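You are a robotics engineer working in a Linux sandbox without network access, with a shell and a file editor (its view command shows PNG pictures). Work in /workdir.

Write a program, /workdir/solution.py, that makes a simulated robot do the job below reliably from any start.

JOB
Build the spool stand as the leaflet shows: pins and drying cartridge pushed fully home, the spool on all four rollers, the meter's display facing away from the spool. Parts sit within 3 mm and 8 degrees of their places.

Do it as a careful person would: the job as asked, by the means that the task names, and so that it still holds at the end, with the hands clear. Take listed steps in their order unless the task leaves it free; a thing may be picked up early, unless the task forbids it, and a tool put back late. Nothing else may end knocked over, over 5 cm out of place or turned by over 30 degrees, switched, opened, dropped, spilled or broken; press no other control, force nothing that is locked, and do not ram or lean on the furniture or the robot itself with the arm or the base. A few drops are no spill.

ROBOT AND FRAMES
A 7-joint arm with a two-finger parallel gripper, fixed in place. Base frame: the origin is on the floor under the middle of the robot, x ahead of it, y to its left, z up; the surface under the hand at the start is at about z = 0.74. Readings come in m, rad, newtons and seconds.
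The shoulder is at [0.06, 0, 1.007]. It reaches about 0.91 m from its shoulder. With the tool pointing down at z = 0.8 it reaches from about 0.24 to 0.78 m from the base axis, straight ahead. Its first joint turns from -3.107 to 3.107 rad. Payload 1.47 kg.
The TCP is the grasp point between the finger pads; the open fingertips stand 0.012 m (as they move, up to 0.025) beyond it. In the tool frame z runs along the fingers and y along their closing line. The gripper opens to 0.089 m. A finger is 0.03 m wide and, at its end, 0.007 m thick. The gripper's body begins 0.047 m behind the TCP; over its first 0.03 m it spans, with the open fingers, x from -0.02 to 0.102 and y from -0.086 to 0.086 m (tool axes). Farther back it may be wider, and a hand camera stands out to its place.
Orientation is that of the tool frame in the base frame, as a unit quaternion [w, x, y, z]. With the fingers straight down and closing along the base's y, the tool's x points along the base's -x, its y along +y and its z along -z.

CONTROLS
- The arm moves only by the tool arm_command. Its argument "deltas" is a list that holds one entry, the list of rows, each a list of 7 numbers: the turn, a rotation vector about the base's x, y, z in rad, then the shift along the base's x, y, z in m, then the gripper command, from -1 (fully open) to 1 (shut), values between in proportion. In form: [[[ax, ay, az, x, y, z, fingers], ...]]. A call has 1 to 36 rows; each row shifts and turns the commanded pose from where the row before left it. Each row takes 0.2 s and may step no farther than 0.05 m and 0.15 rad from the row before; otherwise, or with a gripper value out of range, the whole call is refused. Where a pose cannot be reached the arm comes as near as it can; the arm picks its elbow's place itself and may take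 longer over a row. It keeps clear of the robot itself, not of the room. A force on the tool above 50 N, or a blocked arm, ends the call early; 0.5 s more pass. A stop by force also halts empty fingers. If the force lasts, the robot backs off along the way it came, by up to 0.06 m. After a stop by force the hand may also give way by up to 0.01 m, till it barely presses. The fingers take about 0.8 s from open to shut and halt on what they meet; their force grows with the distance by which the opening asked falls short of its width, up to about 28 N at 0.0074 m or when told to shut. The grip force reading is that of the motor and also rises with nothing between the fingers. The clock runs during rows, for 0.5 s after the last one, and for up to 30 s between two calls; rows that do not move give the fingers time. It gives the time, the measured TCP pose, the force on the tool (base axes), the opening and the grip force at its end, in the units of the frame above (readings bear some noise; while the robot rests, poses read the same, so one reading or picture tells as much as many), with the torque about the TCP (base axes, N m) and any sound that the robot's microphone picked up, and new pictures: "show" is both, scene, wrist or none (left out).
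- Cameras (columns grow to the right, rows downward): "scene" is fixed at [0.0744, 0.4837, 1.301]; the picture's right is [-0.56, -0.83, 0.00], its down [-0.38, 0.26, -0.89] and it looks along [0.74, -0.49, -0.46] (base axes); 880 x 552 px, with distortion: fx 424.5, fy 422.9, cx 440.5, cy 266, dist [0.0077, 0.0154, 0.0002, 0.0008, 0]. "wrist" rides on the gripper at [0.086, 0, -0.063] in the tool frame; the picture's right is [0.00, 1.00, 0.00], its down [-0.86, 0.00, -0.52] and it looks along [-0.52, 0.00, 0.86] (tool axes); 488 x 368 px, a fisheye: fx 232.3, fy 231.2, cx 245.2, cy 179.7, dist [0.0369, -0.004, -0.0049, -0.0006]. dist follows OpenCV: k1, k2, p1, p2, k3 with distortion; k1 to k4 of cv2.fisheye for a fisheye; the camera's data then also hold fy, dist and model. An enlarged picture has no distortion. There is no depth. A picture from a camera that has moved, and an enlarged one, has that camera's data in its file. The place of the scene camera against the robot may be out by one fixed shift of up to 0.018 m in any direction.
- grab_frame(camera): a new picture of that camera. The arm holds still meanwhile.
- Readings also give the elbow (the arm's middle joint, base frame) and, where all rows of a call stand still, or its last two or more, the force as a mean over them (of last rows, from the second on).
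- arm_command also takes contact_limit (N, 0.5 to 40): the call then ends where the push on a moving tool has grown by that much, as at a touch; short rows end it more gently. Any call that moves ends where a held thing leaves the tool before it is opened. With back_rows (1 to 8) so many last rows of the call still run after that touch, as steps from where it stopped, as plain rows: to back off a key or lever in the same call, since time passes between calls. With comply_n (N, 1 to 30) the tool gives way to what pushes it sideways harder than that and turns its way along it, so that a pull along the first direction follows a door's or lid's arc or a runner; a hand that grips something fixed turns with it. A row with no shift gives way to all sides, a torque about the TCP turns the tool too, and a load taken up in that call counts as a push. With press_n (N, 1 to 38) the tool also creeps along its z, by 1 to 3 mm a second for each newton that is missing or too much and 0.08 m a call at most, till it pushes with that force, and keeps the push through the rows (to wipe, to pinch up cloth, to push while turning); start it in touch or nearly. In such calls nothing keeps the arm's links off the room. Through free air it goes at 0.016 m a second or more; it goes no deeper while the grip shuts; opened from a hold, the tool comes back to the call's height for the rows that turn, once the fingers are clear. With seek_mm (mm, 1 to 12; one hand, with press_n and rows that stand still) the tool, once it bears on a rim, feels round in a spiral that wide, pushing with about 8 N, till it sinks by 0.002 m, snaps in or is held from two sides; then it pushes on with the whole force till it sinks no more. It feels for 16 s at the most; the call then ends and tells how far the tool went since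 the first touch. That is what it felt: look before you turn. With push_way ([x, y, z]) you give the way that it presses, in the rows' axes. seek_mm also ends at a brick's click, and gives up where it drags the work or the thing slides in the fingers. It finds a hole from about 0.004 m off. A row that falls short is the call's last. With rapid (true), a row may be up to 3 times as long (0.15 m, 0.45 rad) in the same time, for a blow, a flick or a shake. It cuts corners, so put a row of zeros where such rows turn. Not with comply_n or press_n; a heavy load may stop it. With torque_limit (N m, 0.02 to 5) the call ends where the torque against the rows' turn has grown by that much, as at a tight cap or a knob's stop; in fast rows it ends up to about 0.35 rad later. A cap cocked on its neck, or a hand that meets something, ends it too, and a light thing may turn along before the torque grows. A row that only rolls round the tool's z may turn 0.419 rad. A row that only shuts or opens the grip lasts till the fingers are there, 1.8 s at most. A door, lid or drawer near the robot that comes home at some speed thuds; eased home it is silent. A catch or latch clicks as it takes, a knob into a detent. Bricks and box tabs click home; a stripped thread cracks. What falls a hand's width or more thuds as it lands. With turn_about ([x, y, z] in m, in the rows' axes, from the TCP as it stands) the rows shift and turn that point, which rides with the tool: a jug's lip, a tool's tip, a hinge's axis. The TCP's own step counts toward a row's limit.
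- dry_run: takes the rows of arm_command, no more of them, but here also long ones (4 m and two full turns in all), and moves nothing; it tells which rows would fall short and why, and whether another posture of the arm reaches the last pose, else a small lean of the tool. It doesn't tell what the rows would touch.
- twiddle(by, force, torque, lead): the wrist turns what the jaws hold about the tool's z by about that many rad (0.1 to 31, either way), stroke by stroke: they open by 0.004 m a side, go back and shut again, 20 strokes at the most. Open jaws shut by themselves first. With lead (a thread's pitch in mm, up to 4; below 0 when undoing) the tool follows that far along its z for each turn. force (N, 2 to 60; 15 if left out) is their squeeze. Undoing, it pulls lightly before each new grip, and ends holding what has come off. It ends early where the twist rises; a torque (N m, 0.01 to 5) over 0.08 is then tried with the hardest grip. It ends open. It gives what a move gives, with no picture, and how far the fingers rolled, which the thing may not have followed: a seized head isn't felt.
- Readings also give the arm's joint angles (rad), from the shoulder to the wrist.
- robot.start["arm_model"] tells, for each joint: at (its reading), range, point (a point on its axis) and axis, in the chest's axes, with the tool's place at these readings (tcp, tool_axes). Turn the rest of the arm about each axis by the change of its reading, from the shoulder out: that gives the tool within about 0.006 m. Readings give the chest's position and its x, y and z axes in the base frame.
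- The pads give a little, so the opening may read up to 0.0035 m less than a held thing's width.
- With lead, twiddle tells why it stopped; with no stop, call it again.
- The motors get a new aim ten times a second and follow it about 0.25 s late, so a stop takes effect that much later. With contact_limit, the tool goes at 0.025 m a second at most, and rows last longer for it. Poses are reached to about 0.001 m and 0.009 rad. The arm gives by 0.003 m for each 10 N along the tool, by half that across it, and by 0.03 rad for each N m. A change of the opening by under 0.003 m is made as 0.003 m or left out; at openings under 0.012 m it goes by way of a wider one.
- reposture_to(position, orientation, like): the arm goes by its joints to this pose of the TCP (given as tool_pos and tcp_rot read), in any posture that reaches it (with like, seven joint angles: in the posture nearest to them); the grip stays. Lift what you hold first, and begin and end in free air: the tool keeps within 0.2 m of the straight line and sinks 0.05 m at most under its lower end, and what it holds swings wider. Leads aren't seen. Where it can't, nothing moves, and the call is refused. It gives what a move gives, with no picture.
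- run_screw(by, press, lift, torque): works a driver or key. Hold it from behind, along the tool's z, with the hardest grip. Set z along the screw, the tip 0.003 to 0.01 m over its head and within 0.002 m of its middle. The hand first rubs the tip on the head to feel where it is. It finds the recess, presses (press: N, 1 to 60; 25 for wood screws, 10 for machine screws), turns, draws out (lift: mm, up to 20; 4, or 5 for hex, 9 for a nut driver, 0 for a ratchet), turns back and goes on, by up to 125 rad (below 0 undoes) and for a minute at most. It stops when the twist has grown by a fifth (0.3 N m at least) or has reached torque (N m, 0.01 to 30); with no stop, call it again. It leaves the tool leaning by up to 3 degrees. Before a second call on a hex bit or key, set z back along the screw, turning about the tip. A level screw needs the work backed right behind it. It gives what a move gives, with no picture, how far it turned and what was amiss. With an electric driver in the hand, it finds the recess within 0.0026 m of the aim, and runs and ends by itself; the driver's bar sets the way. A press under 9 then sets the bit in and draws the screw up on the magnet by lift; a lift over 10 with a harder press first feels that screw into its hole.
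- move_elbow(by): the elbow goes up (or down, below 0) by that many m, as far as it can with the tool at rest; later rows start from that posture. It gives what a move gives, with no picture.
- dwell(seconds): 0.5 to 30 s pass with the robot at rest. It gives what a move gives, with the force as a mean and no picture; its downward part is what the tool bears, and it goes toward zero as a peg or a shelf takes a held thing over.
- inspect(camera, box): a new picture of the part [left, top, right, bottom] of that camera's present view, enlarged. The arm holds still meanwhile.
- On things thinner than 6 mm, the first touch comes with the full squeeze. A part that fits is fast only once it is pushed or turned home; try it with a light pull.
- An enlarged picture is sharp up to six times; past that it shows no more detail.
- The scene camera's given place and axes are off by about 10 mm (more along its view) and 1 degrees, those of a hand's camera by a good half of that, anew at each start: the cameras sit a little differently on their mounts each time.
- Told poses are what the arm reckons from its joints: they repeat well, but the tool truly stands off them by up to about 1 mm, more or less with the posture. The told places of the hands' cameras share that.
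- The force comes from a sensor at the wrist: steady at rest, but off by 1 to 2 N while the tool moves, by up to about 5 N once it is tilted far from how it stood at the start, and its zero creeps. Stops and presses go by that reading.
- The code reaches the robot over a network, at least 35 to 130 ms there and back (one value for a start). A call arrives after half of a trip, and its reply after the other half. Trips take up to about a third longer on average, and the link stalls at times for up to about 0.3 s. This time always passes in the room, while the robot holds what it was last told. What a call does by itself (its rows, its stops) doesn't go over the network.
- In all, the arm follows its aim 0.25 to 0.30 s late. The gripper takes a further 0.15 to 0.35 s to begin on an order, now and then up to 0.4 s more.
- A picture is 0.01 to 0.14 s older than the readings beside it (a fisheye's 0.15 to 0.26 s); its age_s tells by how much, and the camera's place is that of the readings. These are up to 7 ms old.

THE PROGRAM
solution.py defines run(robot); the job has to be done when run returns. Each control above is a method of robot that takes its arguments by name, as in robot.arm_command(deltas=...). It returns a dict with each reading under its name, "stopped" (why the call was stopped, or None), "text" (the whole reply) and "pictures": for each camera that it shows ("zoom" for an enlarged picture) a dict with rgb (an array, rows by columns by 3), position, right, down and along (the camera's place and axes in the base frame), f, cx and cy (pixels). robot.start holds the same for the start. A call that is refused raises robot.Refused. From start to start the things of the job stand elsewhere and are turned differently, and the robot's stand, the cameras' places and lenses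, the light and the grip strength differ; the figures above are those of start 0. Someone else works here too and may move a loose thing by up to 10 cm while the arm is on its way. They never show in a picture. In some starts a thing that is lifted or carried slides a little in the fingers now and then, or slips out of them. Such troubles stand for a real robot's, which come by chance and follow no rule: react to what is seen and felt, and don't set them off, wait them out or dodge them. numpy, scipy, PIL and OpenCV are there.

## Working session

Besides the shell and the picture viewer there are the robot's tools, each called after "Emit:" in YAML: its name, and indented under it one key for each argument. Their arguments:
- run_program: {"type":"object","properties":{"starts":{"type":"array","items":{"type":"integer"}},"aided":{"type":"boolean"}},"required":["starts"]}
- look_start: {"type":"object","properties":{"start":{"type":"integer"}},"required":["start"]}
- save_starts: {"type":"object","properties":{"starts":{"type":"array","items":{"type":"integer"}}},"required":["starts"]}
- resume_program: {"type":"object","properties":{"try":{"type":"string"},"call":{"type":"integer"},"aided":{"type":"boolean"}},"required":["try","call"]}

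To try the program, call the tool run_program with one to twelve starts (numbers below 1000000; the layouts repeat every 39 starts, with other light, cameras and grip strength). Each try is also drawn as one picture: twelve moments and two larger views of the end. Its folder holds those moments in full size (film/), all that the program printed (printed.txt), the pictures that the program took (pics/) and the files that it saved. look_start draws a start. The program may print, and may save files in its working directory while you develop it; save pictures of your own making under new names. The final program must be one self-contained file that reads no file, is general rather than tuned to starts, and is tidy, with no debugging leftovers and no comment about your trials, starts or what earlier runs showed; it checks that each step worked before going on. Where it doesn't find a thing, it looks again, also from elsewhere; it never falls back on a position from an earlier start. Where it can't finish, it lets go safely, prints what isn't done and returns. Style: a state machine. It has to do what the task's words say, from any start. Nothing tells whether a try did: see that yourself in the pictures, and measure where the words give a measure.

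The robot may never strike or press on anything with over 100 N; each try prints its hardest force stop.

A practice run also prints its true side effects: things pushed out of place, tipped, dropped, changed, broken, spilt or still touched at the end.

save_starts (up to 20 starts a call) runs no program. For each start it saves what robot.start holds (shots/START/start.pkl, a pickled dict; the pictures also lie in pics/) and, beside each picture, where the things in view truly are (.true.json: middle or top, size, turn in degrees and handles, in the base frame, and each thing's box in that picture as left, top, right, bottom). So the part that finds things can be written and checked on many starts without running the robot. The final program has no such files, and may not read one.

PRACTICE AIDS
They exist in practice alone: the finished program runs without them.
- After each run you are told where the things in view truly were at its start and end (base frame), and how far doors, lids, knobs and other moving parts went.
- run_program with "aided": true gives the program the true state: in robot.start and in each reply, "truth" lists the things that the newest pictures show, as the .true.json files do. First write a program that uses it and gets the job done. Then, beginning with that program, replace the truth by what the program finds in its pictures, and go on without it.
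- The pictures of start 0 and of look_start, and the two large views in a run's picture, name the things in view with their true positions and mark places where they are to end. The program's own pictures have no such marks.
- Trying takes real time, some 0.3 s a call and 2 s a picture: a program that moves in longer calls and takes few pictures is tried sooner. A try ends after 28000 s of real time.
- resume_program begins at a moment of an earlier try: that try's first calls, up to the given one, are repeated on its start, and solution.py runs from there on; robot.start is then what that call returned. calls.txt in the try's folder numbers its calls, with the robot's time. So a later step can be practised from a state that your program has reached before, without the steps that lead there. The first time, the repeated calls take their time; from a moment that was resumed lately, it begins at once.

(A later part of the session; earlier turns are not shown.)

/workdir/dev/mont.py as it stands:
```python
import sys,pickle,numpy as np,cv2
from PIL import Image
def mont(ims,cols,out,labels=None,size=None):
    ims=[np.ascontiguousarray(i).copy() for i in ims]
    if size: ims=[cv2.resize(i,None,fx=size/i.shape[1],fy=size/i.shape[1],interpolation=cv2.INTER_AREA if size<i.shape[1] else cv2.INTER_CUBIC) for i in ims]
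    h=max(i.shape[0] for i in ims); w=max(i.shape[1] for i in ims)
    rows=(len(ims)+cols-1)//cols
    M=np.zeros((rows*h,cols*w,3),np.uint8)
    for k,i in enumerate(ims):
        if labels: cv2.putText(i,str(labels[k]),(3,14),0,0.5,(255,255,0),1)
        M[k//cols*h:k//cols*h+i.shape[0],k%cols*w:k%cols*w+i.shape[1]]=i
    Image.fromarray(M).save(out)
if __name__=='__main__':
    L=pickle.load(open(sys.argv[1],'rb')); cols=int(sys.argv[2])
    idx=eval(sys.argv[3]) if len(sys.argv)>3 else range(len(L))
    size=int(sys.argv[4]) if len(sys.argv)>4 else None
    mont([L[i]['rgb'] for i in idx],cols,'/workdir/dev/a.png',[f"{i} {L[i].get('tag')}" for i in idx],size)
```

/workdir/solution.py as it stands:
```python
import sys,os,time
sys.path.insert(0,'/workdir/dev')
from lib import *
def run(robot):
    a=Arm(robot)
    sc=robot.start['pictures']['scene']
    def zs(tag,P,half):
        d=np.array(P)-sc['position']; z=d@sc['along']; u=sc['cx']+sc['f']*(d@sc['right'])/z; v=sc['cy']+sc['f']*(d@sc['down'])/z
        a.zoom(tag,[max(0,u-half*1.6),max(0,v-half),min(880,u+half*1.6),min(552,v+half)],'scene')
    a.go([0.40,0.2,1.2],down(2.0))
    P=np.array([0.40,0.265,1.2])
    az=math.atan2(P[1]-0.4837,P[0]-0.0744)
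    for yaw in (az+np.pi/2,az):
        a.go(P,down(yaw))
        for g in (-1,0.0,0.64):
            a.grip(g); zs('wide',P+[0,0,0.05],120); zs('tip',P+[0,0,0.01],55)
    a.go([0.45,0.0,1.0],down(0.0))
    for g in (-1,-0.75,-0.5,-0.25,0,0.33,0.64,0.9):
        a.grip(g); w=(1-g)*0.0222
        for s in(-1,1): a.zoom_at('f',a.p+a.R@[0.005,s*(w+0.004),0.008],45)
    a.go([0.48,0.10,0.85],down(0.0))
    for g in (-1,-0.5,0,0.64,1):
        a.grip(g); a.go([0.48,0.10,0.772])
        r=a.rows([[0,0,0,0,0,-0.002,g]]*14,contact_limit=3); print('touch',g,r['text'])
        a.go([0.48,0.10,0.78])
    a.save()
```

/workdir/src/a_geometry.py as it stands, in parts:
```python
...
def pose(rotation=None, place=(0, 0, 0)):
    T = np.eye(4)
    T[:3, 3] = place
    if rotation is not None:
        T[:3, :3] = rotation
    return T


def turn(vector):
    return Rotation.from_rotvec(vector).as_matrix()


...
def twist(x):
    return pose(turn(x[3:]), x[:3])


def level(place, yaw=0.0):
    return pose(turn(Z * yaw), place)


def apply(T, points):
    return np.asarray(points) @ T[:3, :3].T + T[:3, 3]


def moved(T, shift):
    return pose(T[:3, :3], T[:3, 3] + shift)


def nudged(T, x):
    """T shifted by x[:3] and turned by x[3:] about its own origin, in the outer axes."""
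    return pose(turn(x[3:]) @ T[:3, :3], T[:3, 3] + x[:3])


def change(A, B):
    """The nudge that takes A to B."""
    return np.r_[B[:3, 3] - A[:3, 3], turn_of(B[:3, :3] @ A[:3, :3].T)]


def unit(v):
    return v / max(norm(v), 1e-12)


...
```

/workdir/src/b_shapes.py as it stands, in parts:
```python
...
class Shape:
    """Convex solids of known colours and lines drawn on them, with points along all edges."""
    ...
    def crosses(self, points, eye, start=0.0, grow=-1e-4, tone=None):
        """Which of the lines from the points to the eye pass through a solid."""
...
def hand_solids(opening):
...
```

View /workdir/dev/a.png

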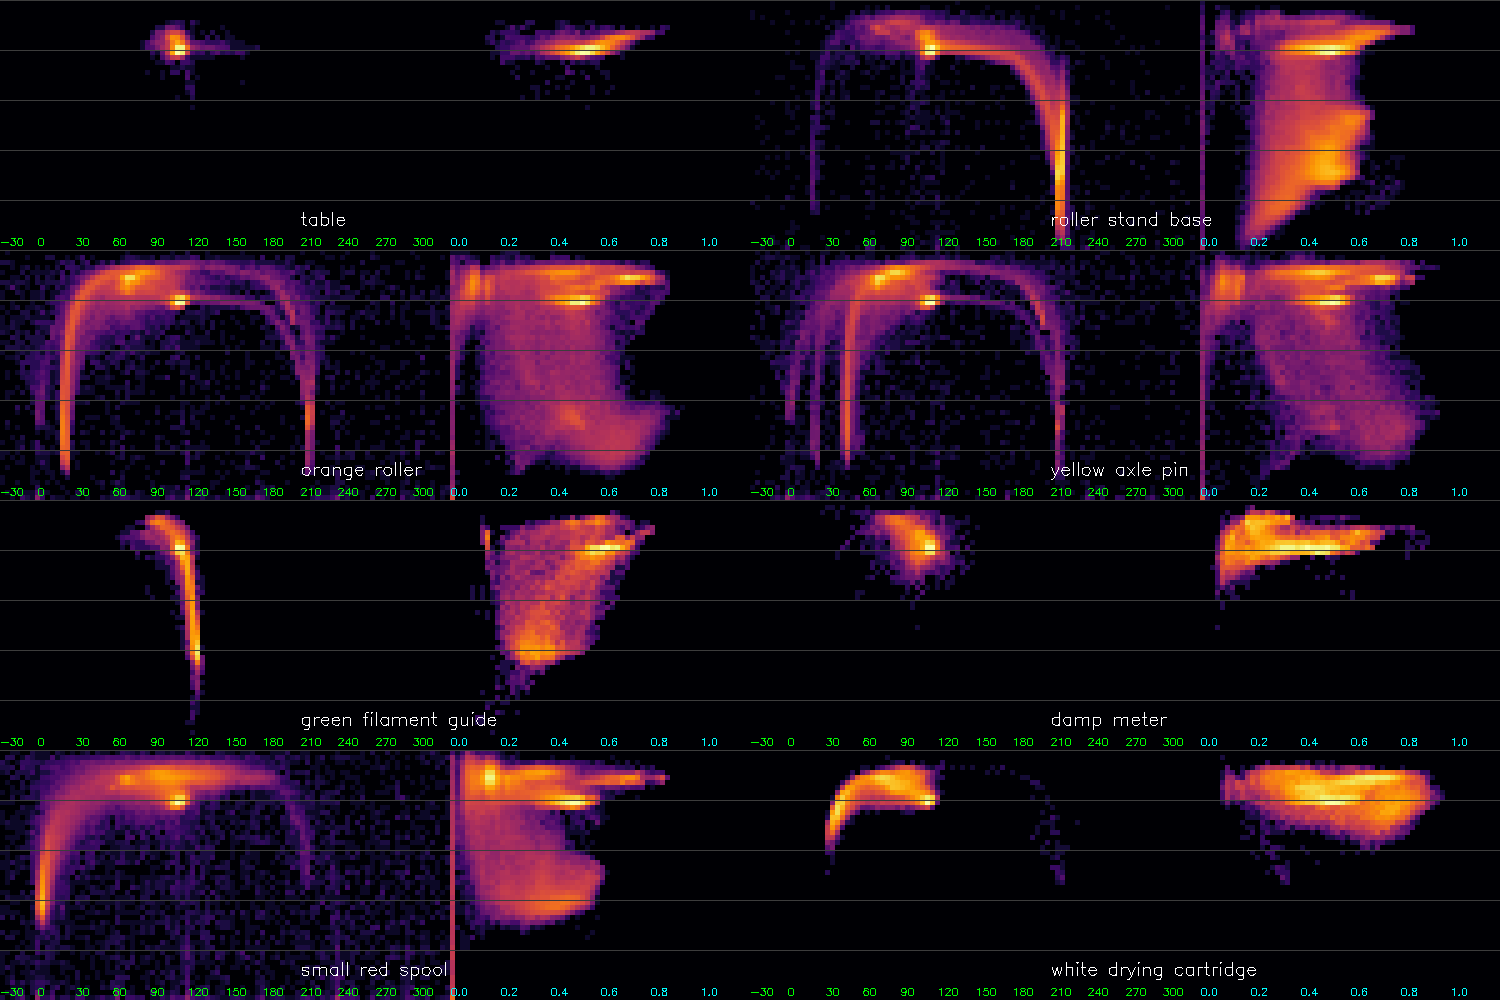

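```bash
cd /workdir; cat > src/c_vision.py <<'E'
# ---------------------------------------------------------------- pictures

MOUNT = pose(turn(Y * -0.54324) @ turn(Z * math.pi / 2), (0.08613, 0, -0.06374))
TABLE_COLOUR = np.array([115, 140, 112], np.float32)
HUES = {BLUE: (207, 22, 0.30), ORANGE: (18, 10, 0.48), YELLOW: (44, 12, 0.42),
        GREEN: (118, 20, 0.38), RED: (-2, 10, 0.36)}


def ramp(x, middle, width):
    return np.clip((x - middle) / width + 0.5, 0, 1)


def table_gain(rgb):
    """Channel gains that bring the table top to its usual colour, whatever the light."""
    smooth = cv2.GaussianBlur(rgb.astype(np.float32), (0, 0), 1)
    r, g, b = smooth.transpose(2, 0, 1)
    table = (g > 1.05 * r) & (g > 1.04 * b) & (g > 50) & (g < 1.6 * r)
    return TABLE_COLOUR / np.median(smooth[table], axis=0) if table.sum() > 500 else np.ones(3, np.float32)


def sample(image, pixels):
    pixels = pixels.astype(np.float32)
    return cv2.remap(image, pixels[..., 0], pixels[..., 1], cv2.INTER_LINEAR, borderMode=cv2.BORDER_REPLICATE)


class Lens:
    def __init__(self, picture):
        self.focal = np.array([picture["f"], picture.get("fy", picture["f"])])
        self.centre = np.array([picture["cx"], picture["cy"]])
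        self.size = np.array(picture["rgb"].shape[1::-1])
        self.fisheye = picture.get("model") == "fisheye"
        self.dist = np.asarray(picture.get("dist", np.zeros(5)), float)

    def project(self, points):
        xy = points[..., :2] / np.maximum(points[..., 2:], 1e-3)
        r = np.maximum(norm(xy, axis=-1, keepdims=True), 1e-9)
        k = self.dist
        if self.fisheye:
            a = np.arctan(r)
            xy = xy / r * a * (1 + k[0] * a ** 2 + k[1] * a ** 4 + k[2] * a ** 6 + k[3] * a ** 8)
        else:
            xy = xy * (1 + k[0] * r ** 2 + k[1] * r ** 4)
        return xy * self.focal + self.centre

    def ray(self, pixel):
        want = (np.asarray(pixel, float) - self.centre) / self.focal
        xy = want.copy()
        for _ in range(25):
            xy += want - (self.project(np.r_[xy, 1]) - self.centre) / self.focal
        return unit(np.r_[xy, 1])

    def shows(self, pixels, border=5):
        inside = ((pixels > border) & (pixels < self.size - border)).all(-1)
        if self.fisheye:
            inside &= norm((pixels - self.centre) / self.focal, axis=-1) < 1.05
        return inside


class View:
    """A picture, where its camera stood, and the things that may hide a part in it."""

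    def __init__(self, picture, gain, mount_error=np.eye(4), opening=None):
        axes = Rotation.from_matrix(np.c_[picture["right"], picture["down"], picture["along"]]).as_matrix()
        self.told = pose(axes, picture["position"])
        self.camera = self.told @ mount_error
        self.tool = self.told @ inv(MOUNT)
        self.lens = Lens(picture)
        self.rgb = (picture["rgb"] * gain).astype(np.float32)
        self.soft = cv2.GaussianBlur(np.sqrt(self.rgb) * 16, (0, 0), 0.7)
        self.hand = [] if opening is None else [(hand_shape(opening), self.tool)]
        self.maps = {}

    def project(self, points):
        return self.lens.project((points - self.camera[:3, 3]) @ self.camera[:3, :3])

    def on_level(self, pixel, z):
        ray = self.camera[:3, :3] @ self.lens.ray(pixel)
        return self.camera[:3, 3] + ray * (z - self.camera[2, 3]) / min(ray[2], -1e-3)

    def scale(self, point):
        """Pixels to the metre at a point."""
        across = self.camera[:3, :2].T * MM
        return norm(self.project(point + across) - self.project(point), axis=1).mean() / MM

    def tone(self, tone):
        """For each pixel, from 0 to 1, how well it has that colour."""
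        if "hsv" not in self.maps:
            smooth = cv2.GaussianBlur(self.rgb, (0, 0), 0.7) / 255
            self.maps["hsv"] = cv2.cvtColor(smooth, cv2.COLOR_RGB2HSV).transpose(2, 0, 1)
        if tone not in self.maps:
            hue, saturation, value = self.maps["hsv"]
            if tone == BLACK:
                share = ramp(-value, -0.28, 0.1) * ramp(-saturation * value, -0.06, 0.03)
            elif tone == WHITE:
                share = ramp(-abs(hue - 55), -40, 16) * ramp(value, 0.53, 0.16)
            else:
                middle, spread, least = HUES[tone]
                off = abs((hue - middle + 180) % 360 - 180)
                share = ramp(-off, -spread, 6) * ramp(saturation, least, 0.16) * ramp(saturation * value, 0.055, 0.03)
            self.maps[tone] = share.astype(np.float32)
        return self.maps[tone]

    def reduced(self, tone, cell):
        """A colour map, or with tone None the edges' doubled directions, in cells of that many pixels."""
        if (tone, cell) not in self.maps:
            full = self.soft if tone is None else self.tone(tone)
            small = cv2.resize(full, None, fx=1 / cell, fy=1 / cell, interpolation=cv2.INTER_AREA)
            if tone is None:
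                gx, gy = (cv2.Sobel(small, cv2.CV_32F, *d) / 8 for d in ((1, 0), (0, 1)))
                energy = (gx * gx + gy * gy).sum(2)
                small = np.dstack([(gx * gx - gy * gy).sum(2), 2 * (gx * gy).sum(2)]) / (energy + 60)[..., None]
            self.maps[tone, cell] = small
        return self.maps[tone, cell]


def hand_shape(opening, known={}):
    key = round(opening, 3)
    if key not in known:
        known[key] = Shape([(BLACK, s) for s in hand_solids(key)], step=5)
    return known[key]


# ---------------------------------------------------------------- fitting shapes to pictures

class Outline:
    """The edges of a shape that a view shows, as pixels with outward normals."""

    def __init__(self, view, shape, T, others=(), most=700):
        eye = apply(inv(T), view.camera[:3, 3])
        ray = eye - shape.points
        front0, front1 = (ray * shape.side0).sum(1) > 0, (ray * shape.side1).sum(1) > 0
        rim = front0 != front1
        i = np.flatnonzero(rim | (shape.sharp & front0 & front1))
        self.thinned = max(1.0, len(i) / (2 * most))
        i = i[np.arange(0, len(i), self.thinned).astype(int)]
        i = i[~shape.crosses(shape.points[i], eye)]
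        whole = max(shape.length[i].sum(), 1e-9)
        i = i[view.lens.shows(view.project(apply(T, shape.points[i])))]
        for other, place in list(others) + view.hand:
            to_other = inv(place) @ T
            grow = -1e-4 if other is shape else 3e-4
            i = i[~other.crosses(apply(to_other, shape.points[i]), apply(to_other, eye), 0.01, grow)]
        self.seen = shape.length[i].sum() / whole
        self.points, self.rim, self.tone = shape.points[i], rim[i], shape.tone[i]
        self.pixels = view.project(apply(T, self.points))
        along = view.project(apply(T, self.points + 1e-4 * shape.along[i])) - self.pixels
        stretch = np.maximum(norm(along, axis=1), 1e-9)
        self.weight = stretch / 1e-4 * shape.length[i] * self.thinned
        out = np.cross(shape.along[i], ray[i])
        out *= (np.sign((out * (shape.side0 + shape.side1)[i]).sum(1)) / np.maximum(norm(out, axis=1), 1e-12))[:, None]
        normal = along[:, ::-1] * [1, -1] / stretch[:, None]
        outward = view.project(apply(T, self.points + 1e-4 * out)) - self.pixels
        self.normals = normal * np.where((normal * outward).sum(1) < 0, -1, 1)[:, None]
        self.outer = self.rim & (self.tone != PLAIN)
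        for tone in set(self.tone[self.outer]):
            j = np.flatnonzero(self.outer & (self.tone == tone))
            self.outer[j] = ~shape.crosses(self.points[j] + 8e-4 * out[j], eye, -2.0, tone=tone)

    def __len__(self):
        return len(self.points)


def best_shift(view, outline, reach):
    """The shift in pixels that lays an outline best on the picture's edges and colours, and its score."""
    cell = 1 if reach <= 14 else 2 ** math.ceil(math.log2(reach / 14))
    steps = np.arange(-math.ceil(reach / cell), math.ceil(reach / cell) + 1)
    shifts = np.stack(np.meshgrid(steps, steps), -1).reshape(1, -1, 2)
    every = slice(None, None, 1 + len(outline) // 300)
    at = ((outline.pixels[every] + 0.5) / cell - 0.5)[:, None] + shifts
    normals, outer, tones = outline.normals[every], outline.outer[every], outline.tone[every]
    weight = outline.weight[every] * np.where(outline.rim[every], 1, 0.5)
    doubled = np.c_[normals[:, 0] ** 2 - normals[:, 1] ** 2, 2 * normals[:, 0] * normals[:, 1]]
    score = weight @ (sample(view.reduced(None, cell), at) * doubled[:, None]).sum(2) / weight.sum()
    for tone in set(tones[outer]):
        j = outer & (tones == tone)
        colour, aside = view.reduced(tone, cell), 1.5 * normals[j][:, None]
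        score += weight[j] @ (sample(colour, at[j] - aside) - sample(colour, at[j] + aside)) / weight[outer].sum()
    k = np.argmax(score - 0.05 * (norm(shifts[0], axis=1) * cell / reach) ** 2)
    return shifts[0, k] * cell, score[k]


def edge_offsets(view, outline, reach):
    """Along each normal, the way to the likeliest edge, and that edge's strength."""
    steps = np.arange(-reach - 1, reach + 1.01, 0.5)
    across = outline.normals[:, None] * steps[None, :, None]
    along = outline.normals[:, ::-1] * [1, -1]
    profile = sum(sample(view.soft, (outline.pixels + d * along)[:, None] + across) for d in (-1.5, 0, 1.5)) / 3
    slope = norm(profile[:, 2:] - profile[:, :-2], axis=2)
    before, middle, after, steps = slope[:, :-2], slope[:, 1:-1], slope[:, 2:], steps[2:-2]
    peak = (middle >= before) & (middle > after) & (middle > 1.5)
    liking = np.where(peak, np.sqrt(middle) * np.exp(-(steps / reach) ** 2), 0)
    rows, k = np.arange(len(outline)), liking.argmax(1)
    fine = 0.25 * ((before - after) / np.minimum(before - 2 * middle + after, -1e-6))[rows, k]
    found = liking[rows, k] > 0
    return np.where(found, steps[k] + fine, reach), np.where(found, middle[rows, k], 0)


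def pixel_rates(view, points, T):
    """How the points' pixels move with each of the six nudges of T."""
    here = view.project(apply(T, points))
    return np.stack([view.project(apply(nudged(T, 1e-5 * e), points)) - here for e in np.eye(6)], -1) / 1e-5


def spread(shift, turns, axes=np.eye(3)):
    """Covariance of a pose from its deviations along (mm) and about (degrees) the given axes."""
    sigma = np.r_[np.ones(3) * shift * MM, np.radians(np.ones(3) * turns)]
    both = np.kron(np.eye(2), axes)
    return both @ np.diag(sigma ** 2) @ both.T


class Fit:
    """A shape laid onto its edges in some views, starting from a pose known as well as the covariance says."""

    def __init__(self, views, shape, T, covariance, reach, others=(), rounds=5):
        self.views, self.shape, self.others = views, shape, others
        self.T, self.guess, self.prior = T, T, inv(covariance)
        self.information = np.zeros((6, 6))
        self.match = 0.0
        while reach > 0.6 * MM:
            self.slide(reach)
            reach = reach / 4 if reach > 5 * MM else 0
        self.polish([1.3, 1.0, 0.7, 0.5, 0.4, 0.4, 0.4][:rounds])

    def outlines(self, most=700):
        both = [(view, Outline(view, self.shape, self.T, self.others, most)) for view in self.views]
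        return [(view, outline) for view, outline in both if len(outline) > 8]

    def step(self, matrix, vector):
        self.T = nudged(self.T, np.linalg.solve(matrix + self.prior, vector + self.prior @ change(self.T, self.guess)))

    def slide(self, reach):
        matrix, vector = np.zeros((6, 6)), np.zeros(6)
        for view, outline in self.outlines(300):
            middle = outline.points.mean(0)
            shift, self.match = best_shift(view, outline, max(3.0, reach * view.scale(apply(self.T, middle))))
            rates = pixel_rates(view, middle, self.T) * [1, 1, 1, 0, 0, 0]
            matrix += 4 * rates.T @ rates
            vector += 4 * rates.T @ (shift + rates @ change(self.guess, self.T)) - 4 * rates.T @ rates @ change(self.guess, self.T)
        self.step(matrix, vector)

    def polish(self, reaches):
        for reach in reaches:
            matrix, vector = np.zeros((6, 6)), np.zeros(6)
            for view, outline in self.outlines():
                reach_px = max(1.5, round(2 * reach * MM * view.scale(apply(self.T, self.shape.middle))) / 2)
                offset, strength = edge_offsets(view, outline, reach_px)
                rates = (pixel_rates(view, outline.points, self.T) * outline.normals[:, :, None]).sum(1)
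                weight = outline.weight * np.minimum(strength / 8, 1) * np.where(outline.rim, 0.2, 0.1)
                left = offset
                for _ in range(3):
                    robust = weight / (1 + (left / (0.4 * reach_px)) ** 2) ** 2
                    part, pull = rates.T @ (rates * robust[:, None]), rates.T @ (robust * offset)
                    trial = np.linalg.solve(part + self.prior, pull + self.prior @ change(self.T, self.guess))
                    left = offset - rates @ trial
                matrix += part
                vector += pull
            self.information = matrix
            self.step(matrix, vector)
        self.judge()

    def judge(self):
        """Shares of the rim that lie on an edge (sharp) and have the right colour inside (colour)."""
        sharp, colour, rim, outer, self.seen = 0.0, 0.0, 1e-9, 1e-9, 0.0
        for view, outline in self.outlines():
            scale = view.scale(apply(self.T, self.shape.middle))
            close = max(0.9, 0.3 * MM * scale)
            offset, strength = edge_offsets(view, outline, round(4 * close) / 2)
            weight = outline.weight * np.where(outline.rim, 1, 0.3)
            sharp += weight @ ((abs(offset) < close) * np.minimum(strength / 5, 1))
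            rim += weight.sum()
            for tone in set(outline.tone[outline.outer]):
                j = outline.outer & (outline.tone == tone)
                inside = outline.pixels[j] - outline.normals[j] * max(1.5, 0.7 * MM * scale)
                colour += outline.weight[j] @ sample(view.tone(tone), inside[:, None])[:, 0]
                outer += outline.weight[j].sum()
            self.seen = max(self.seen, outline.seen)
        self.sharp, self.colour = sharp / rim, colour / outer
        self.score = self.sharp + 0.5 * self.colour


E
cat > src/d_arm.py <<'E'
# ---------------------------------------------------------------- the arm

SHOULDER = np.array([0.06, 0, 1.007])
WIDEST = 0.0888


class Arm:
    """Moves the tool through poses and keeps track of the pose that it was last sent to."""

    def __init__(self, robot):
        self.robot = robot
        self.reading = robot.start
        self.aim = self.tool
        self.fingers = -1.0
        self.heard = ""

    @property
    def tool(self):
        w, x, y, z = self.reading["tcp_rot"]
        return pose(Rotation.from_quat([x, y, z, w]).as_matrix(), self.reading["tool_pos"])

    @property
    def opening(self):
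        return self.reading["opening"]

    @property
    def force(self):
        return np.array(self.reading["force"])

    def send(self, steps, **options):
        """Runs rows of (shift, turn); tells whether all of them ran."""
        for first in range(0, len(steps), 36):
            batch = steps[first:first + 36]
            rows = [[float(v) for v in (*s[3:], *s[:3], self.fingers)] for s in batch]
            path = [self.aim]
            for s in batch:
                path.append(nudged(path[-1], s))
            self.reading = self.robot.arm_command(deltas=[rows], **options)
            self.heard += self.reading["text"]
            if self.reading["stopped"]:
                self.aim = self.nearest(path)
                return False
            self.aim = path[-1]
        return True

    def nearest(self, path):
        tool = self.tool
        between = [nudged(a, change(a, b) * t) for a, b in zip(path, path[1:]) for t in np.linspace(0, 1, 11)]
        return min(between, key=lambda T: norm(change(T, tool) * [1, 1, 1, 0.1, 0.1, 0.1]))

    def move(self, *goals, step=0.045, spin=0.14, rest=0, **options):
        steps, here = [], self.aim
        for goal in goals:
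            way = change(here, goal)
            count = max(1, math.ceil(norm(way[:3]) / step), math.ceil(norm(way[3:]) / spin))
            steps += [way / count] * count
            here = goal
        return self.send(steps + [np.zeros(6)] * rest, **options)

    def shift(self, way, **options):
        return self.move(moved(self.aim, way), **options)

    def set_opening(self, width):
        self.fingers = float(np.clip(1 - 2 * width / WIDEST, -1, 1))
        self.send([np.zeros(6)])


E
cat > build.py <<'E'
import glob,sys
src=''.join(open(f).read() for f in sorted(glob.glob('/workdir/src/*.py')))
open('/workdir/dev/core.py','w').write(src.rstrip()+'\n')
if 'final' in sys.argv: open('/workdir/solution.py','w').write(src.rstrip()+'\n')
E
python3 build.py; cat > dev/viz.py <<'E'
from core import *
from mont import mont
def draw(view,items,k=1,others=()):
    im=cv2.resize(np.clip(view.rgb,0,255).astype(np.uint8),None,fx=k,fy=k,interpolation=cv2.INTER_CUBIC)
    for sh,T in items:
        o=Outline(view,sh,T,others)
        for u,a,b in zip(o.pixels,o.rim,o.outer):
            cv2.circle(im,tuple(np.round(((u+.5)*k-.5)*16).astype(int)),12,(255,0,255) if b else (255,255,0) if a else (0,255,255),-1,cv2.LINE_AA,4)
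    return im
def show(T): return f"{np.round(T[:3,3]*1e3,2)} {np.round(Rotation.from_matrix(T[:3,:3]).as_euler('xyz',True),2)}"
E
cat > dev/t5.py <<'E'
from viz import *
import pickle,time
L=pickle.load(open('/workdir/runs/008_start0/log.pkl','rb'))
_,_,cal,_=pickle.load(open('/workdir/dev/s3.pkl','rb'))
gain=table_gain(pickle.load(open('/workdir/shots/0/start.pkl','rb'))['pictures']['wrist']['rgb'])
r=np.radians; rng=np.random.default_rng(0); ims=[]
for tag,k,T in[('roller','roller',level((.387,-.194,.764),r(92))),('pin','pin',level((.389,-.263,.764),r(92))),('cart','cartridge',level((.505,-.227,.776),r(73))),
   ('guide','guide',level((.441,-.385,.782),r(-79))),('meter','meter',level((.6,-.402,.756),r(-148))),('spool','spool',level((.6,.188,.828),r(-90)))]:
    for n,p in enumerate([p for p in L if p['tag']==tag]):
        v=View(p,gain,twist(cal),p['opening']); t=time.time()
        T0=nudged(T,np.r_[rng.normal(0,.004,2),0,0,0,rng.normal(0,.05)])
        f=Fit([v],SHAPES[k],T0,spread([10,10,.7],[.3,.3,6]),.012,rounds=6)
        print(tag,show(f.T),'%.2f %.2f %.2f seen %.2f  %.2fs'%(f.match,f.sharp,f.colour,f.seen,time.time()-t))
        if n in(0,2,3): ims.append(draw(v,[(SHAPES[k],f.T)]))
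mont(ims,6,'a.png',size=330)
E
cd dev; python3 t5.py
```

```text
roller [ 387.18 -195.14  763.64] [ 0.    0.12 91.93] 1.35 0.93 0.99 seen 1.00  0.05s
roller [ 386.74 -195.32  763.64] [3.000e-02 1.000e-01 9.194e+01] 1.16 0.95 0.94 seen 1.00  0.05s
roller [ 386.94 -194.96  763.41] [4.00e-02 1.60e-01 9.19e+01] 1.46 0.91 0.85 seen 1.00  0.04s
roller [ 386.93 -195.49  763.63] [1.000e-02 1.300e-01 9.192e+01] 1.58 0.88 0.85 seen 1.00  0.04s
roller [ 386.81 -195.17  763.44] [-1.000e-02 -0.000e+00  9.192e+01] 1.12 0.88 0.85 seen 1.00  0.05s
roller [ 386.55 -194.72  763.5 ] [ 1.000e-02 -2.300e-01  9.179e+01] 1.51 0.85 0.85 seen 1.00  0.04s
roller [ 387.03 -195.41  763.92] [-1.000e-02  3.000e-02  9.187e+01] 1.68 0.95 1.00 seen 1.00  0.04s
pin [ 389.29 -264.13  763.55] [0.000e+00 8.000e-02 9.202e+01] 1.59 0.99 0.89 seen 1.00  0.03s
pin [ 388.36 -264.1   763.57] [-1.000e-02  7.000e-02  9.195e+01] 1.52 0.81 0.87 seen 1.00  0.04s
pin [ 389.22 -264.16  763.46] [1.000e-02 2.900e-01 9.191e+01] 1.66 0.98 0.95 seen 1.00  0.05s
pin [ 389.32 -264.8   763.55] [-0.    0.14 91.89] 1.72 0.94 0.98 seen 1.00  0.04s
pin [ 389.12 -264.14  763.42] [-3.000e-02 -7.000e-02  9.192e+01] 1.68 0.97 1.00 seen 1.00  0.03s
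pin [ 388.74 -263.03  763.16] [ 0.   -0.11 91.93] 1.58 0.98 1.00 seen 1.00  0.04s
pin [ 388.87 -264.41  763.73] [-3.000e-02 -1.300e-01  9.332e+01] 1.40 0.73 0.90 seen 1.00  0.03s
cart [ 504.99 -229.26  775.96] [-2.000e-02 -0.000e+00  7.314e+01] 1.42 0.88 0.83 seen 1.00  0.04s
cart [ 504.64 -228.12  775.67] [ 1.000e-02 -4.000e-02  7.319e+01] 0.73 0.89 0.76 seen 1.00  0.04s
cart [ 504.93 -228.79  775.58] [-3.000e-02  6.000e-02  7.315e+01] 1.06 0.89 0.51 seen 1.00  0.03s
cart [ 504.26 -228.38  775.78] [-0.000e+00  2.000e-02  7.314e+01] 0.91 0.86 0.48 seen 1.00  0.03s
cart [ 508.21 -218.28  775.68] [ 4.000e-02 -2.000e-02  7.412e+01] 0.50 0.37 0.23 seen 1.00  0.03s
guide [ 441.29 -386.57  780.94] [ -0.22  -0.12 -79.13] 1.20 0.70 0.81 seen 1.00  0.03s
guide [ 440.39 -386.82  781.02] [  0.33  -0.12 -78.74] 1.28 0.80 0.83 seen 1.00  0.03s
guide [ 440.81 -386.53  781.27] [ 4.000e-02 -1.000e-02 -7.889e+01] 1.01 0.70 0.67 seen 1.00  0.06s
guide [ 442.2  -387.08  781.42] [ 0.000e+00 -1.000e-02 -7.877e+01] 1.45 0.81 0.72 seen 1.00  0.03s
guide [ 439.78 -386.49  781.77] [ -0.76   0.   -78.85] 1.42 0.80 0.81 seen 1.00  0.03s
meter [ 601.07 -401.64  755.08] [ 2.9000e-01  1.3000e-01 -1.4423e+02] 1.06 0.67 0.89 seen 1.00  0.04s
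meter [ 600.65 -402.17  754.84] [  -0.18    0.47 -148.16] 1.01 0.94 1.00 seen 1.00  0.03s
meter [ 600.7  -403.74  756.32] [-2.0000e-02  3.0000e-02 -1.4802e+02] 1.80 0.96 0.99 seen 1.00  0.03s
meter [ 599.35 -404.09  755.24] [ 8.0000e-02 -5.2000e-01 -1.4788e+02] 1.04 0.94 0.74 seen 1.00  0.03s
meter [ 601.03 -403.5   756.44] [ 3.3000e-01  4.0000e-02 -1.4803e+02] 1.43 0.83 0.93 seen 1.00  0.04s
spool [599.78 187.47 827.12] [ -0.     0.31 -87.34] 0.90 0.63 0.68 seen 1.00  0.05s
spool [598.95 188.02 827.77] [  0.     0.24 -90.36] 0.72 0.37 0.62 seen 1.00  0.06s
spool [600.16 186.72 827.9 ] [ -0.    -0.25 -88.08] 0.84 0.79 0.68 seen 1.00  0.05s
spool [604.14 185.25 828.35] [  0.    -0.18 -93.47] 0.45 0.32 0.47 seen 1.00  0.05s
```

```bash
cd /workdir; ls; ls src dev runs; wc -l src/*.py
```

```text
build.py
dev
pics
runs
shots
solution.py
src
start0
dev:
__pycache__
a.png
b.png
colstat.py
core.py
fitdims.py
geo.py
lib.py
mont.py
parts.py
s1.pkl
s2.pkl
s3.pkl
s4.pkl
sheet.py
sheet0.png
sheet1.png
sheet2.png
sheet3.png
t1.py
t2.py
t3.py
t4.py
t5.py
viz.py

runs:
002_start1
005_start9
006_start0
007_start0
008_start0
009_start0
010_start0

src:
a_geometry.py
b_shapes.py
c_vision.py
d_arm.py
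   85 src/a_geometry.py
  181 src/b_shapes.py
  280 src/c_vision.py
   67 src/d_arm.py
  613 total
```

```bash
cd /workdir; cat src/a_geometry.py src/b_shapes.py
```

```text
"""Builds the spool stand of the leaflet: rollers, pins, guide, meter, spool, cartridge."""
import math

import cv2
import numpy as np
from scipy.spatial import ConvexHull
from scipy.spatial.transform import Rotation

MM = 1e-3
TABLE = 0.74
X, Y, Z = np.eye(3)
norm = np.linalg.norm
inv = np.linalg.inv


# ---------------------------------------------------------------- poses

def pose(rotation=None, place=(0, 0, 0)):
    T = np.eye(4)
    T[:3, 3] = place
    if rotation is not None:
        T[:3, :3] = rotation
    return T


def turn(vector):
    return Rotation.from_rotvec(vector).as_matrix()


def turn_of(rotation):
    return Rotation.from_matrix(rotation).as_rotvec()


def twist(x):
    return pose(turn(x[3:]), x[:3])


def level(place, yaw=0.0):
    return pose(turn(Z * yaw), place)


def apply(T, points):
    return np.asarray(points) @ T[:3, :3].T + T[:3, 3]


def moved(T, shift):
    return pose(T[:3, :3], T[:3, 3] + shift)


def nudged(T, x):
    """T shifted by x[:3] and turned by x[3:] about its own origin, in the outer axes."""
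    return pose(turn(x[3:]) @ T[:3, :3], T[:3, 3] + x[:3])


def change(A, B):
    """The nudge that takes A to B."""
    return np.r_[B[:3, 3] - A[:3, 3], turn_of(B[:3, :3] @ A[:3, :3].T)]


def unit(v):
    return v / max(norm(v), 1e-12)


def angle(a, b):
    return math.acos(np.clip(unit(a) @ unit(b), -1, 1))


def wrap(a):
    return (a + math.pi) % (2 * math.pi) - math.pi


def heading(v):
    return math.atan2(v[1], v[0])


def swing(a, b):
    """The smallest rotation that takes direction a to direction b."""
    return turn(unit(np.cross(a, b)) * angle(a, b))


def hand_down(yaw):
    """Fingers straight down, the camera on the side that yaw points to."""
    return turn(Z * yaw) @ np.diag([1.0, -1.0, -1.0])


# ---------------------------------------------------------------- shapes (drawn in mm)

BLUE, ORANGE, YELLOW, GREEN, BLACK, RED, WHITE, PLAIN = range(8)


def box(xs, ys, zs):
    return np.array([[x, y, z] for x in xs for y in ys for z in zs], float)


def ring(radius, x, n=32):
    a = (np.arange(n) + 0.5) * 2 * math.pi / n
    return np.c_[np.full(n, x), radius * np.cos(a), radius * np.sin(a)]


def lathe(profile, n=32):
    return np.vstack([ring(radius, x, n) for x, radius in profile])


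def rounded(width, length, radius, z, n=4):
    return np.array([[sx * (width / 2 - radius) + radius * math.cos(a),
                      sy * (length / 2 - radius) + radius * math.sin(a), z]
                     for k, (sx, sy) in enumerate([(1, 1), (-1, 1), (-1, -1), (1, -1)])
                     for a in np.linspace(k, k + 1, n + 1) * math.pi / 2])


def rectangle(a, b, z):
    return np.array([[-a, -b, z], [a, -b, z], [a, b, z], [-a, b, z]], float)


class Shape:
    """Convex solids of known colours and lines drawn on them, with points along all edges."""

    def __init__(self, solids, lines=(), step=1.5):
        self.tones, self.planes, self.corners = [], [], []
        edges = []
        for tone, points in solids:
            hull = ConvexHull(points)
            normals = hull.equations[:, :3]
            self.tones.append(tone)
            self.planes.append(np.unique(np.round(hull.equations, 5), axis=0) * [1, 1, 1, MM])
            self.corners.append(points[hull.vertices] * MM)
            for i, neighbours in enumerate(hull.neighbors):
                for k, j in enumerate(neighbours):
                    bend = normals[i] @ normals[j]
                    if j > i and bend < 0.99999:
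                        a, b = points[np.delete(hull.simplices[i], k)]
                        edges.append((a, b, normals[i], normals[j], bend < 0.85, tone))
        for points, normal in lines:
            edges += [(a, b, normal, normal, True, PLAIN) for a, b in zip(points, np.roll(points, -1, 0))]
        a, b, side0, side1, sharp, tone = map(np.array, zip(*edges))
        length = norm(b - a, axis=1)
        count = np.maximum(1, np.round(length / step)).astype(int)
        e = np.repeat(np.arange(len(count)), count)
        share = (np.concatenate([np.arange(n) for n in count]) + 0.5) / count[e]
        self.points = (a[e] + (b - a)[e] * share[:, None]) * MM
        self.along = ((b - a) / length[:, None])[e]
        self.side0, self.side1, self.sharp, self.tone = side0[e], side1[e], sharp[e], tone[e]
        self.length = (length / count)[e] * MM
        self.hull = np.vstack(self.corners)
        self.middle = (self.hull.min(0) + self.hull.max(0)) / 2
        self.radius = norm(self.hull - self.middle, axis=1).max()
        centres = [c.mean(0) for c in self.corners]
        self.balls = [(m, norm(c - m, axis=1).max()) for c, m in zip(self.corners, centres)]

    def crosses(self, points, eye, start=0.0, grow=-1e-4, tone=None):
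        """Which of the lines from the points to the eye pass through a solid."""
        ray = eye - points
        hit = np.zeros(len(points), bool)
        for planes, own, (centre, radius) in zip(self.planes, self.tones, self.balls):
            if tone is not None and own != tone:
                continue
            near = norm(np.cross(centre - points, ray), axis=1) < (radius + 2 * abs(grow)) * norm(ray, axis=1)
            i = np.flatnonzero(near & ~hit)
            rate = ray[i] @ planes[:, :3].T
            rate[rate == 0] = 1e-12
            t = (grow - points[i] @ planes[:, :3].T - planes[:, 3]) / rate
            hit[i] = np.where(rate < 0, t, start).max(1, initial=start) < np.where(rate > 0, t, 1).min(1, initial=1)
        return hit

    def gaps(self, points, cap):
        """How far each point lies outside the solids, up to cap; below zero inside."""
        gap = np.full(len(points), cap)
        for planes, (centre, radius) in zip(self.planes, self.balls):
            i = np.flatnonzero(norm(points - centre, axis=1) < radius + cap)
            gap[i] = np.minimum(gap[i], (points[i] @ planes[:, :3].T + planes[:, 3]).max(1))
        return gap


FORK_ROWS = (-15, 65)
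FORK_X, FORK_OUTSIDE, AXLE_Z = 20.5, 33, 43.5
PLATE_Z = 11.5
GUIDE_SOCKET, METER_SOCKET = (-30, -77), (28, -77)


def base_shape():
    plate = [rounded(118, 198, 11, PLATE_Z), rounded(120, 200, 12, PLATE_Z - 1), rounded(120, 200, 12, 3.5)]
    solids, lines = [np.vstack(plate)], []
    for y in FORK_ROWS:
        for s in (-1, 1):
            solids.append(box((s * 13.9, s * 27.1), (y - 10.5, y + 10.5), (PLATE_Z, 30.8)))
            for a, b in ((9, 13.9), (27.1, FORK_OUTSIDE)):
                eye = [(s * a, 7.9), (s * (a + 0.6), 8.5), (s * (b - 0.6), 8.5), (s * b, 7.9)]
                solids.append(lathe(eye, 24) + [0, y, AXLE_Z])
                solids.append(np.vstack([box((s * a, s * b), (y - 11, y + 11), (PLATE_Z,)),
                                         box((s * a, s * b), (y - 6.5, y + 6.5), (38,))]))
                lines += [(ring(4.8, s * x, 16) + [0, y, AXLE_Z], X * s * way) for x, way in ((a, -1), (b, 1))]
    for (x, y), a, b, z in ((METER_SOCKET, 15.3, 8.3, 19.5), (GUIDE_SOCKET, 12.3, 9.3, 23.5)):
        solids.append(box((x - a, x + a), (y - b, y + b), (PLATE_Z, z)))
        lines.append((rectangle(a - 2.05, b - 2.05, z) + [x, y, 0], Z))
    return Shape([(BLUE, s) for s in solids], lines)


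def roller_shape():
    solids = [lathe([(s * 6, 15), (s * 4.8, 15), (s * 3, 12.5)]) for s in (-1, 1)]
    solids.append(lathe([(-3.5, 12.5), (3.5, 12.5)]))
    lines = [(ring(radius, s * 6), X * s) for s in (-1, 1) for radius in (11, 6)]
    return Shape([(ORANGE, s) for s in solids], lines, 1)


def pin_shape():
    return Shape([(YELLOW, lathe([(-19, 7), (-18, 8), (-6.5, 8), (-6, 7.5)])),
                  (PLAIN, lathe([(-7, 3.95), (17, 3.95), (19, 1.95)]))], step=1)


def guide_shape():
    eye = lathe([(-6, 10.5), (-5.5, 11), (5.5, 11), (6, 10.5)])[:, [1, 0, 2]] + [0, 0, 26]
    lines = [(ring(4.8, s * 6, 16)[:, [1, 0, 2]] + [0, 0, 26], Y * s) for s in (-1, 1)]
    return Shape([(GREEN, box((-9, 9), (-6, 6), (-37, 19.5))), (GREEN, eye)], lines)


def meter_shape():
    body = np.vstack([box((-16, 16), (-5, 5), (-6, 14)), box((-14, 14), (-7, 7), (-6, 14)),
                      box((-14, 14), (-5, 5), (-8, 16))])
    display = rectangle(12, 7, -7.3)[:, [0, 2, 1]] + [0, 0, 5]
    return Shape([(BLACK, body), (BLACK, box((-12, 12), (-5, 5), (-16, -7)))], [(display, -Y)], 1)


def spool_shape():
    flanges = [(BLACK, lathe([(s * 21.8, 70), (s * 19.6, 70)], 48)) for s in (-1, 1)]
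    lines = [(ring(26.2, s * 21.8), X * s) for s in (-1, 1)]
    return Shape(flanges + [(RED, lathe([(-20.5, 60), (20.5, 60)], 48))], lines, 3)


def cartridge_shape():
    return Shape([(WHITE, lathe([(-29.5, 11), (-12.5, 11)])), (WHITE, lathe([(-13.5, 29), (-10.5, 29)])),
                  (WHITE, lathe([(-11.5, 25), (26.5, 25), (29.5, 22)]))])


def tip_depth(opening):
    """How far the fingertips stand beyond the TCP: they swing on 55 mm links."""
    return math.sqrt(0.055 ** 2 - (opening / 2 - 0.00894) ** 2) - 0.02974


def finger_solids(opening):
    y, z = opening / 2 / MM, tip_depth(opening) / MM
    solids = []
    for s in (-1, 1):
        for half, inner, outer, end in ((15, 0, 2.2, -0.5), (16, 2, 6.5, 0.4)):
            outline = rounded(2 * half, 39, 3, 0, 3)[:, [0, 2, 1]] + [0, 0, z + end - 19.5]
            solids.append(np.vstack([outline + [0, s * (y + d), 0] for d in (inner, outer)]))
        solids.append(np.vstack([box((-8, 8), (s * (y + 6), s * (y + 12.5)), (z - 39, z - 11)),
                                 box((-4, 4), (s * (y + 6), s * (y + 12.5)), (z - 6,))]))
    return solids


def hand_solids(opening):
    y, z = opening / 2 / MM, tip_depth(opening) / MM
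    solids = finger_solids(opening)
    for s in (-1, 1):
        solids.append(np.vstack([box((-15, 15), (s * (y + 3), s * (y + 18)), (z - 35, z - 48)),
                                 box((-15, 15), (s * (y / 2 + 10), s * (y + 42)), (z - 62,))]))
        solids.append(box((-8, 8), (s * 30, s * (y / 1.6 + 59)), (z - 60, z - 100)))
    solids.append(np.vstack([box((-21, 21), (-46, 46), (-47,)), box((-24, 24), (-52, 52), (-53,)),
                             box((-38, 38), (-52, 52), (-150,))]))
    return solids


SHAPES = {"base": base_shape(), "roller": roller_shape(), "pin": pin_shape(), "guide": guide_shape(),
          "meter": meter_shape(), "spool": spool_shape(), "cartridge": cartridge_shape()}
```

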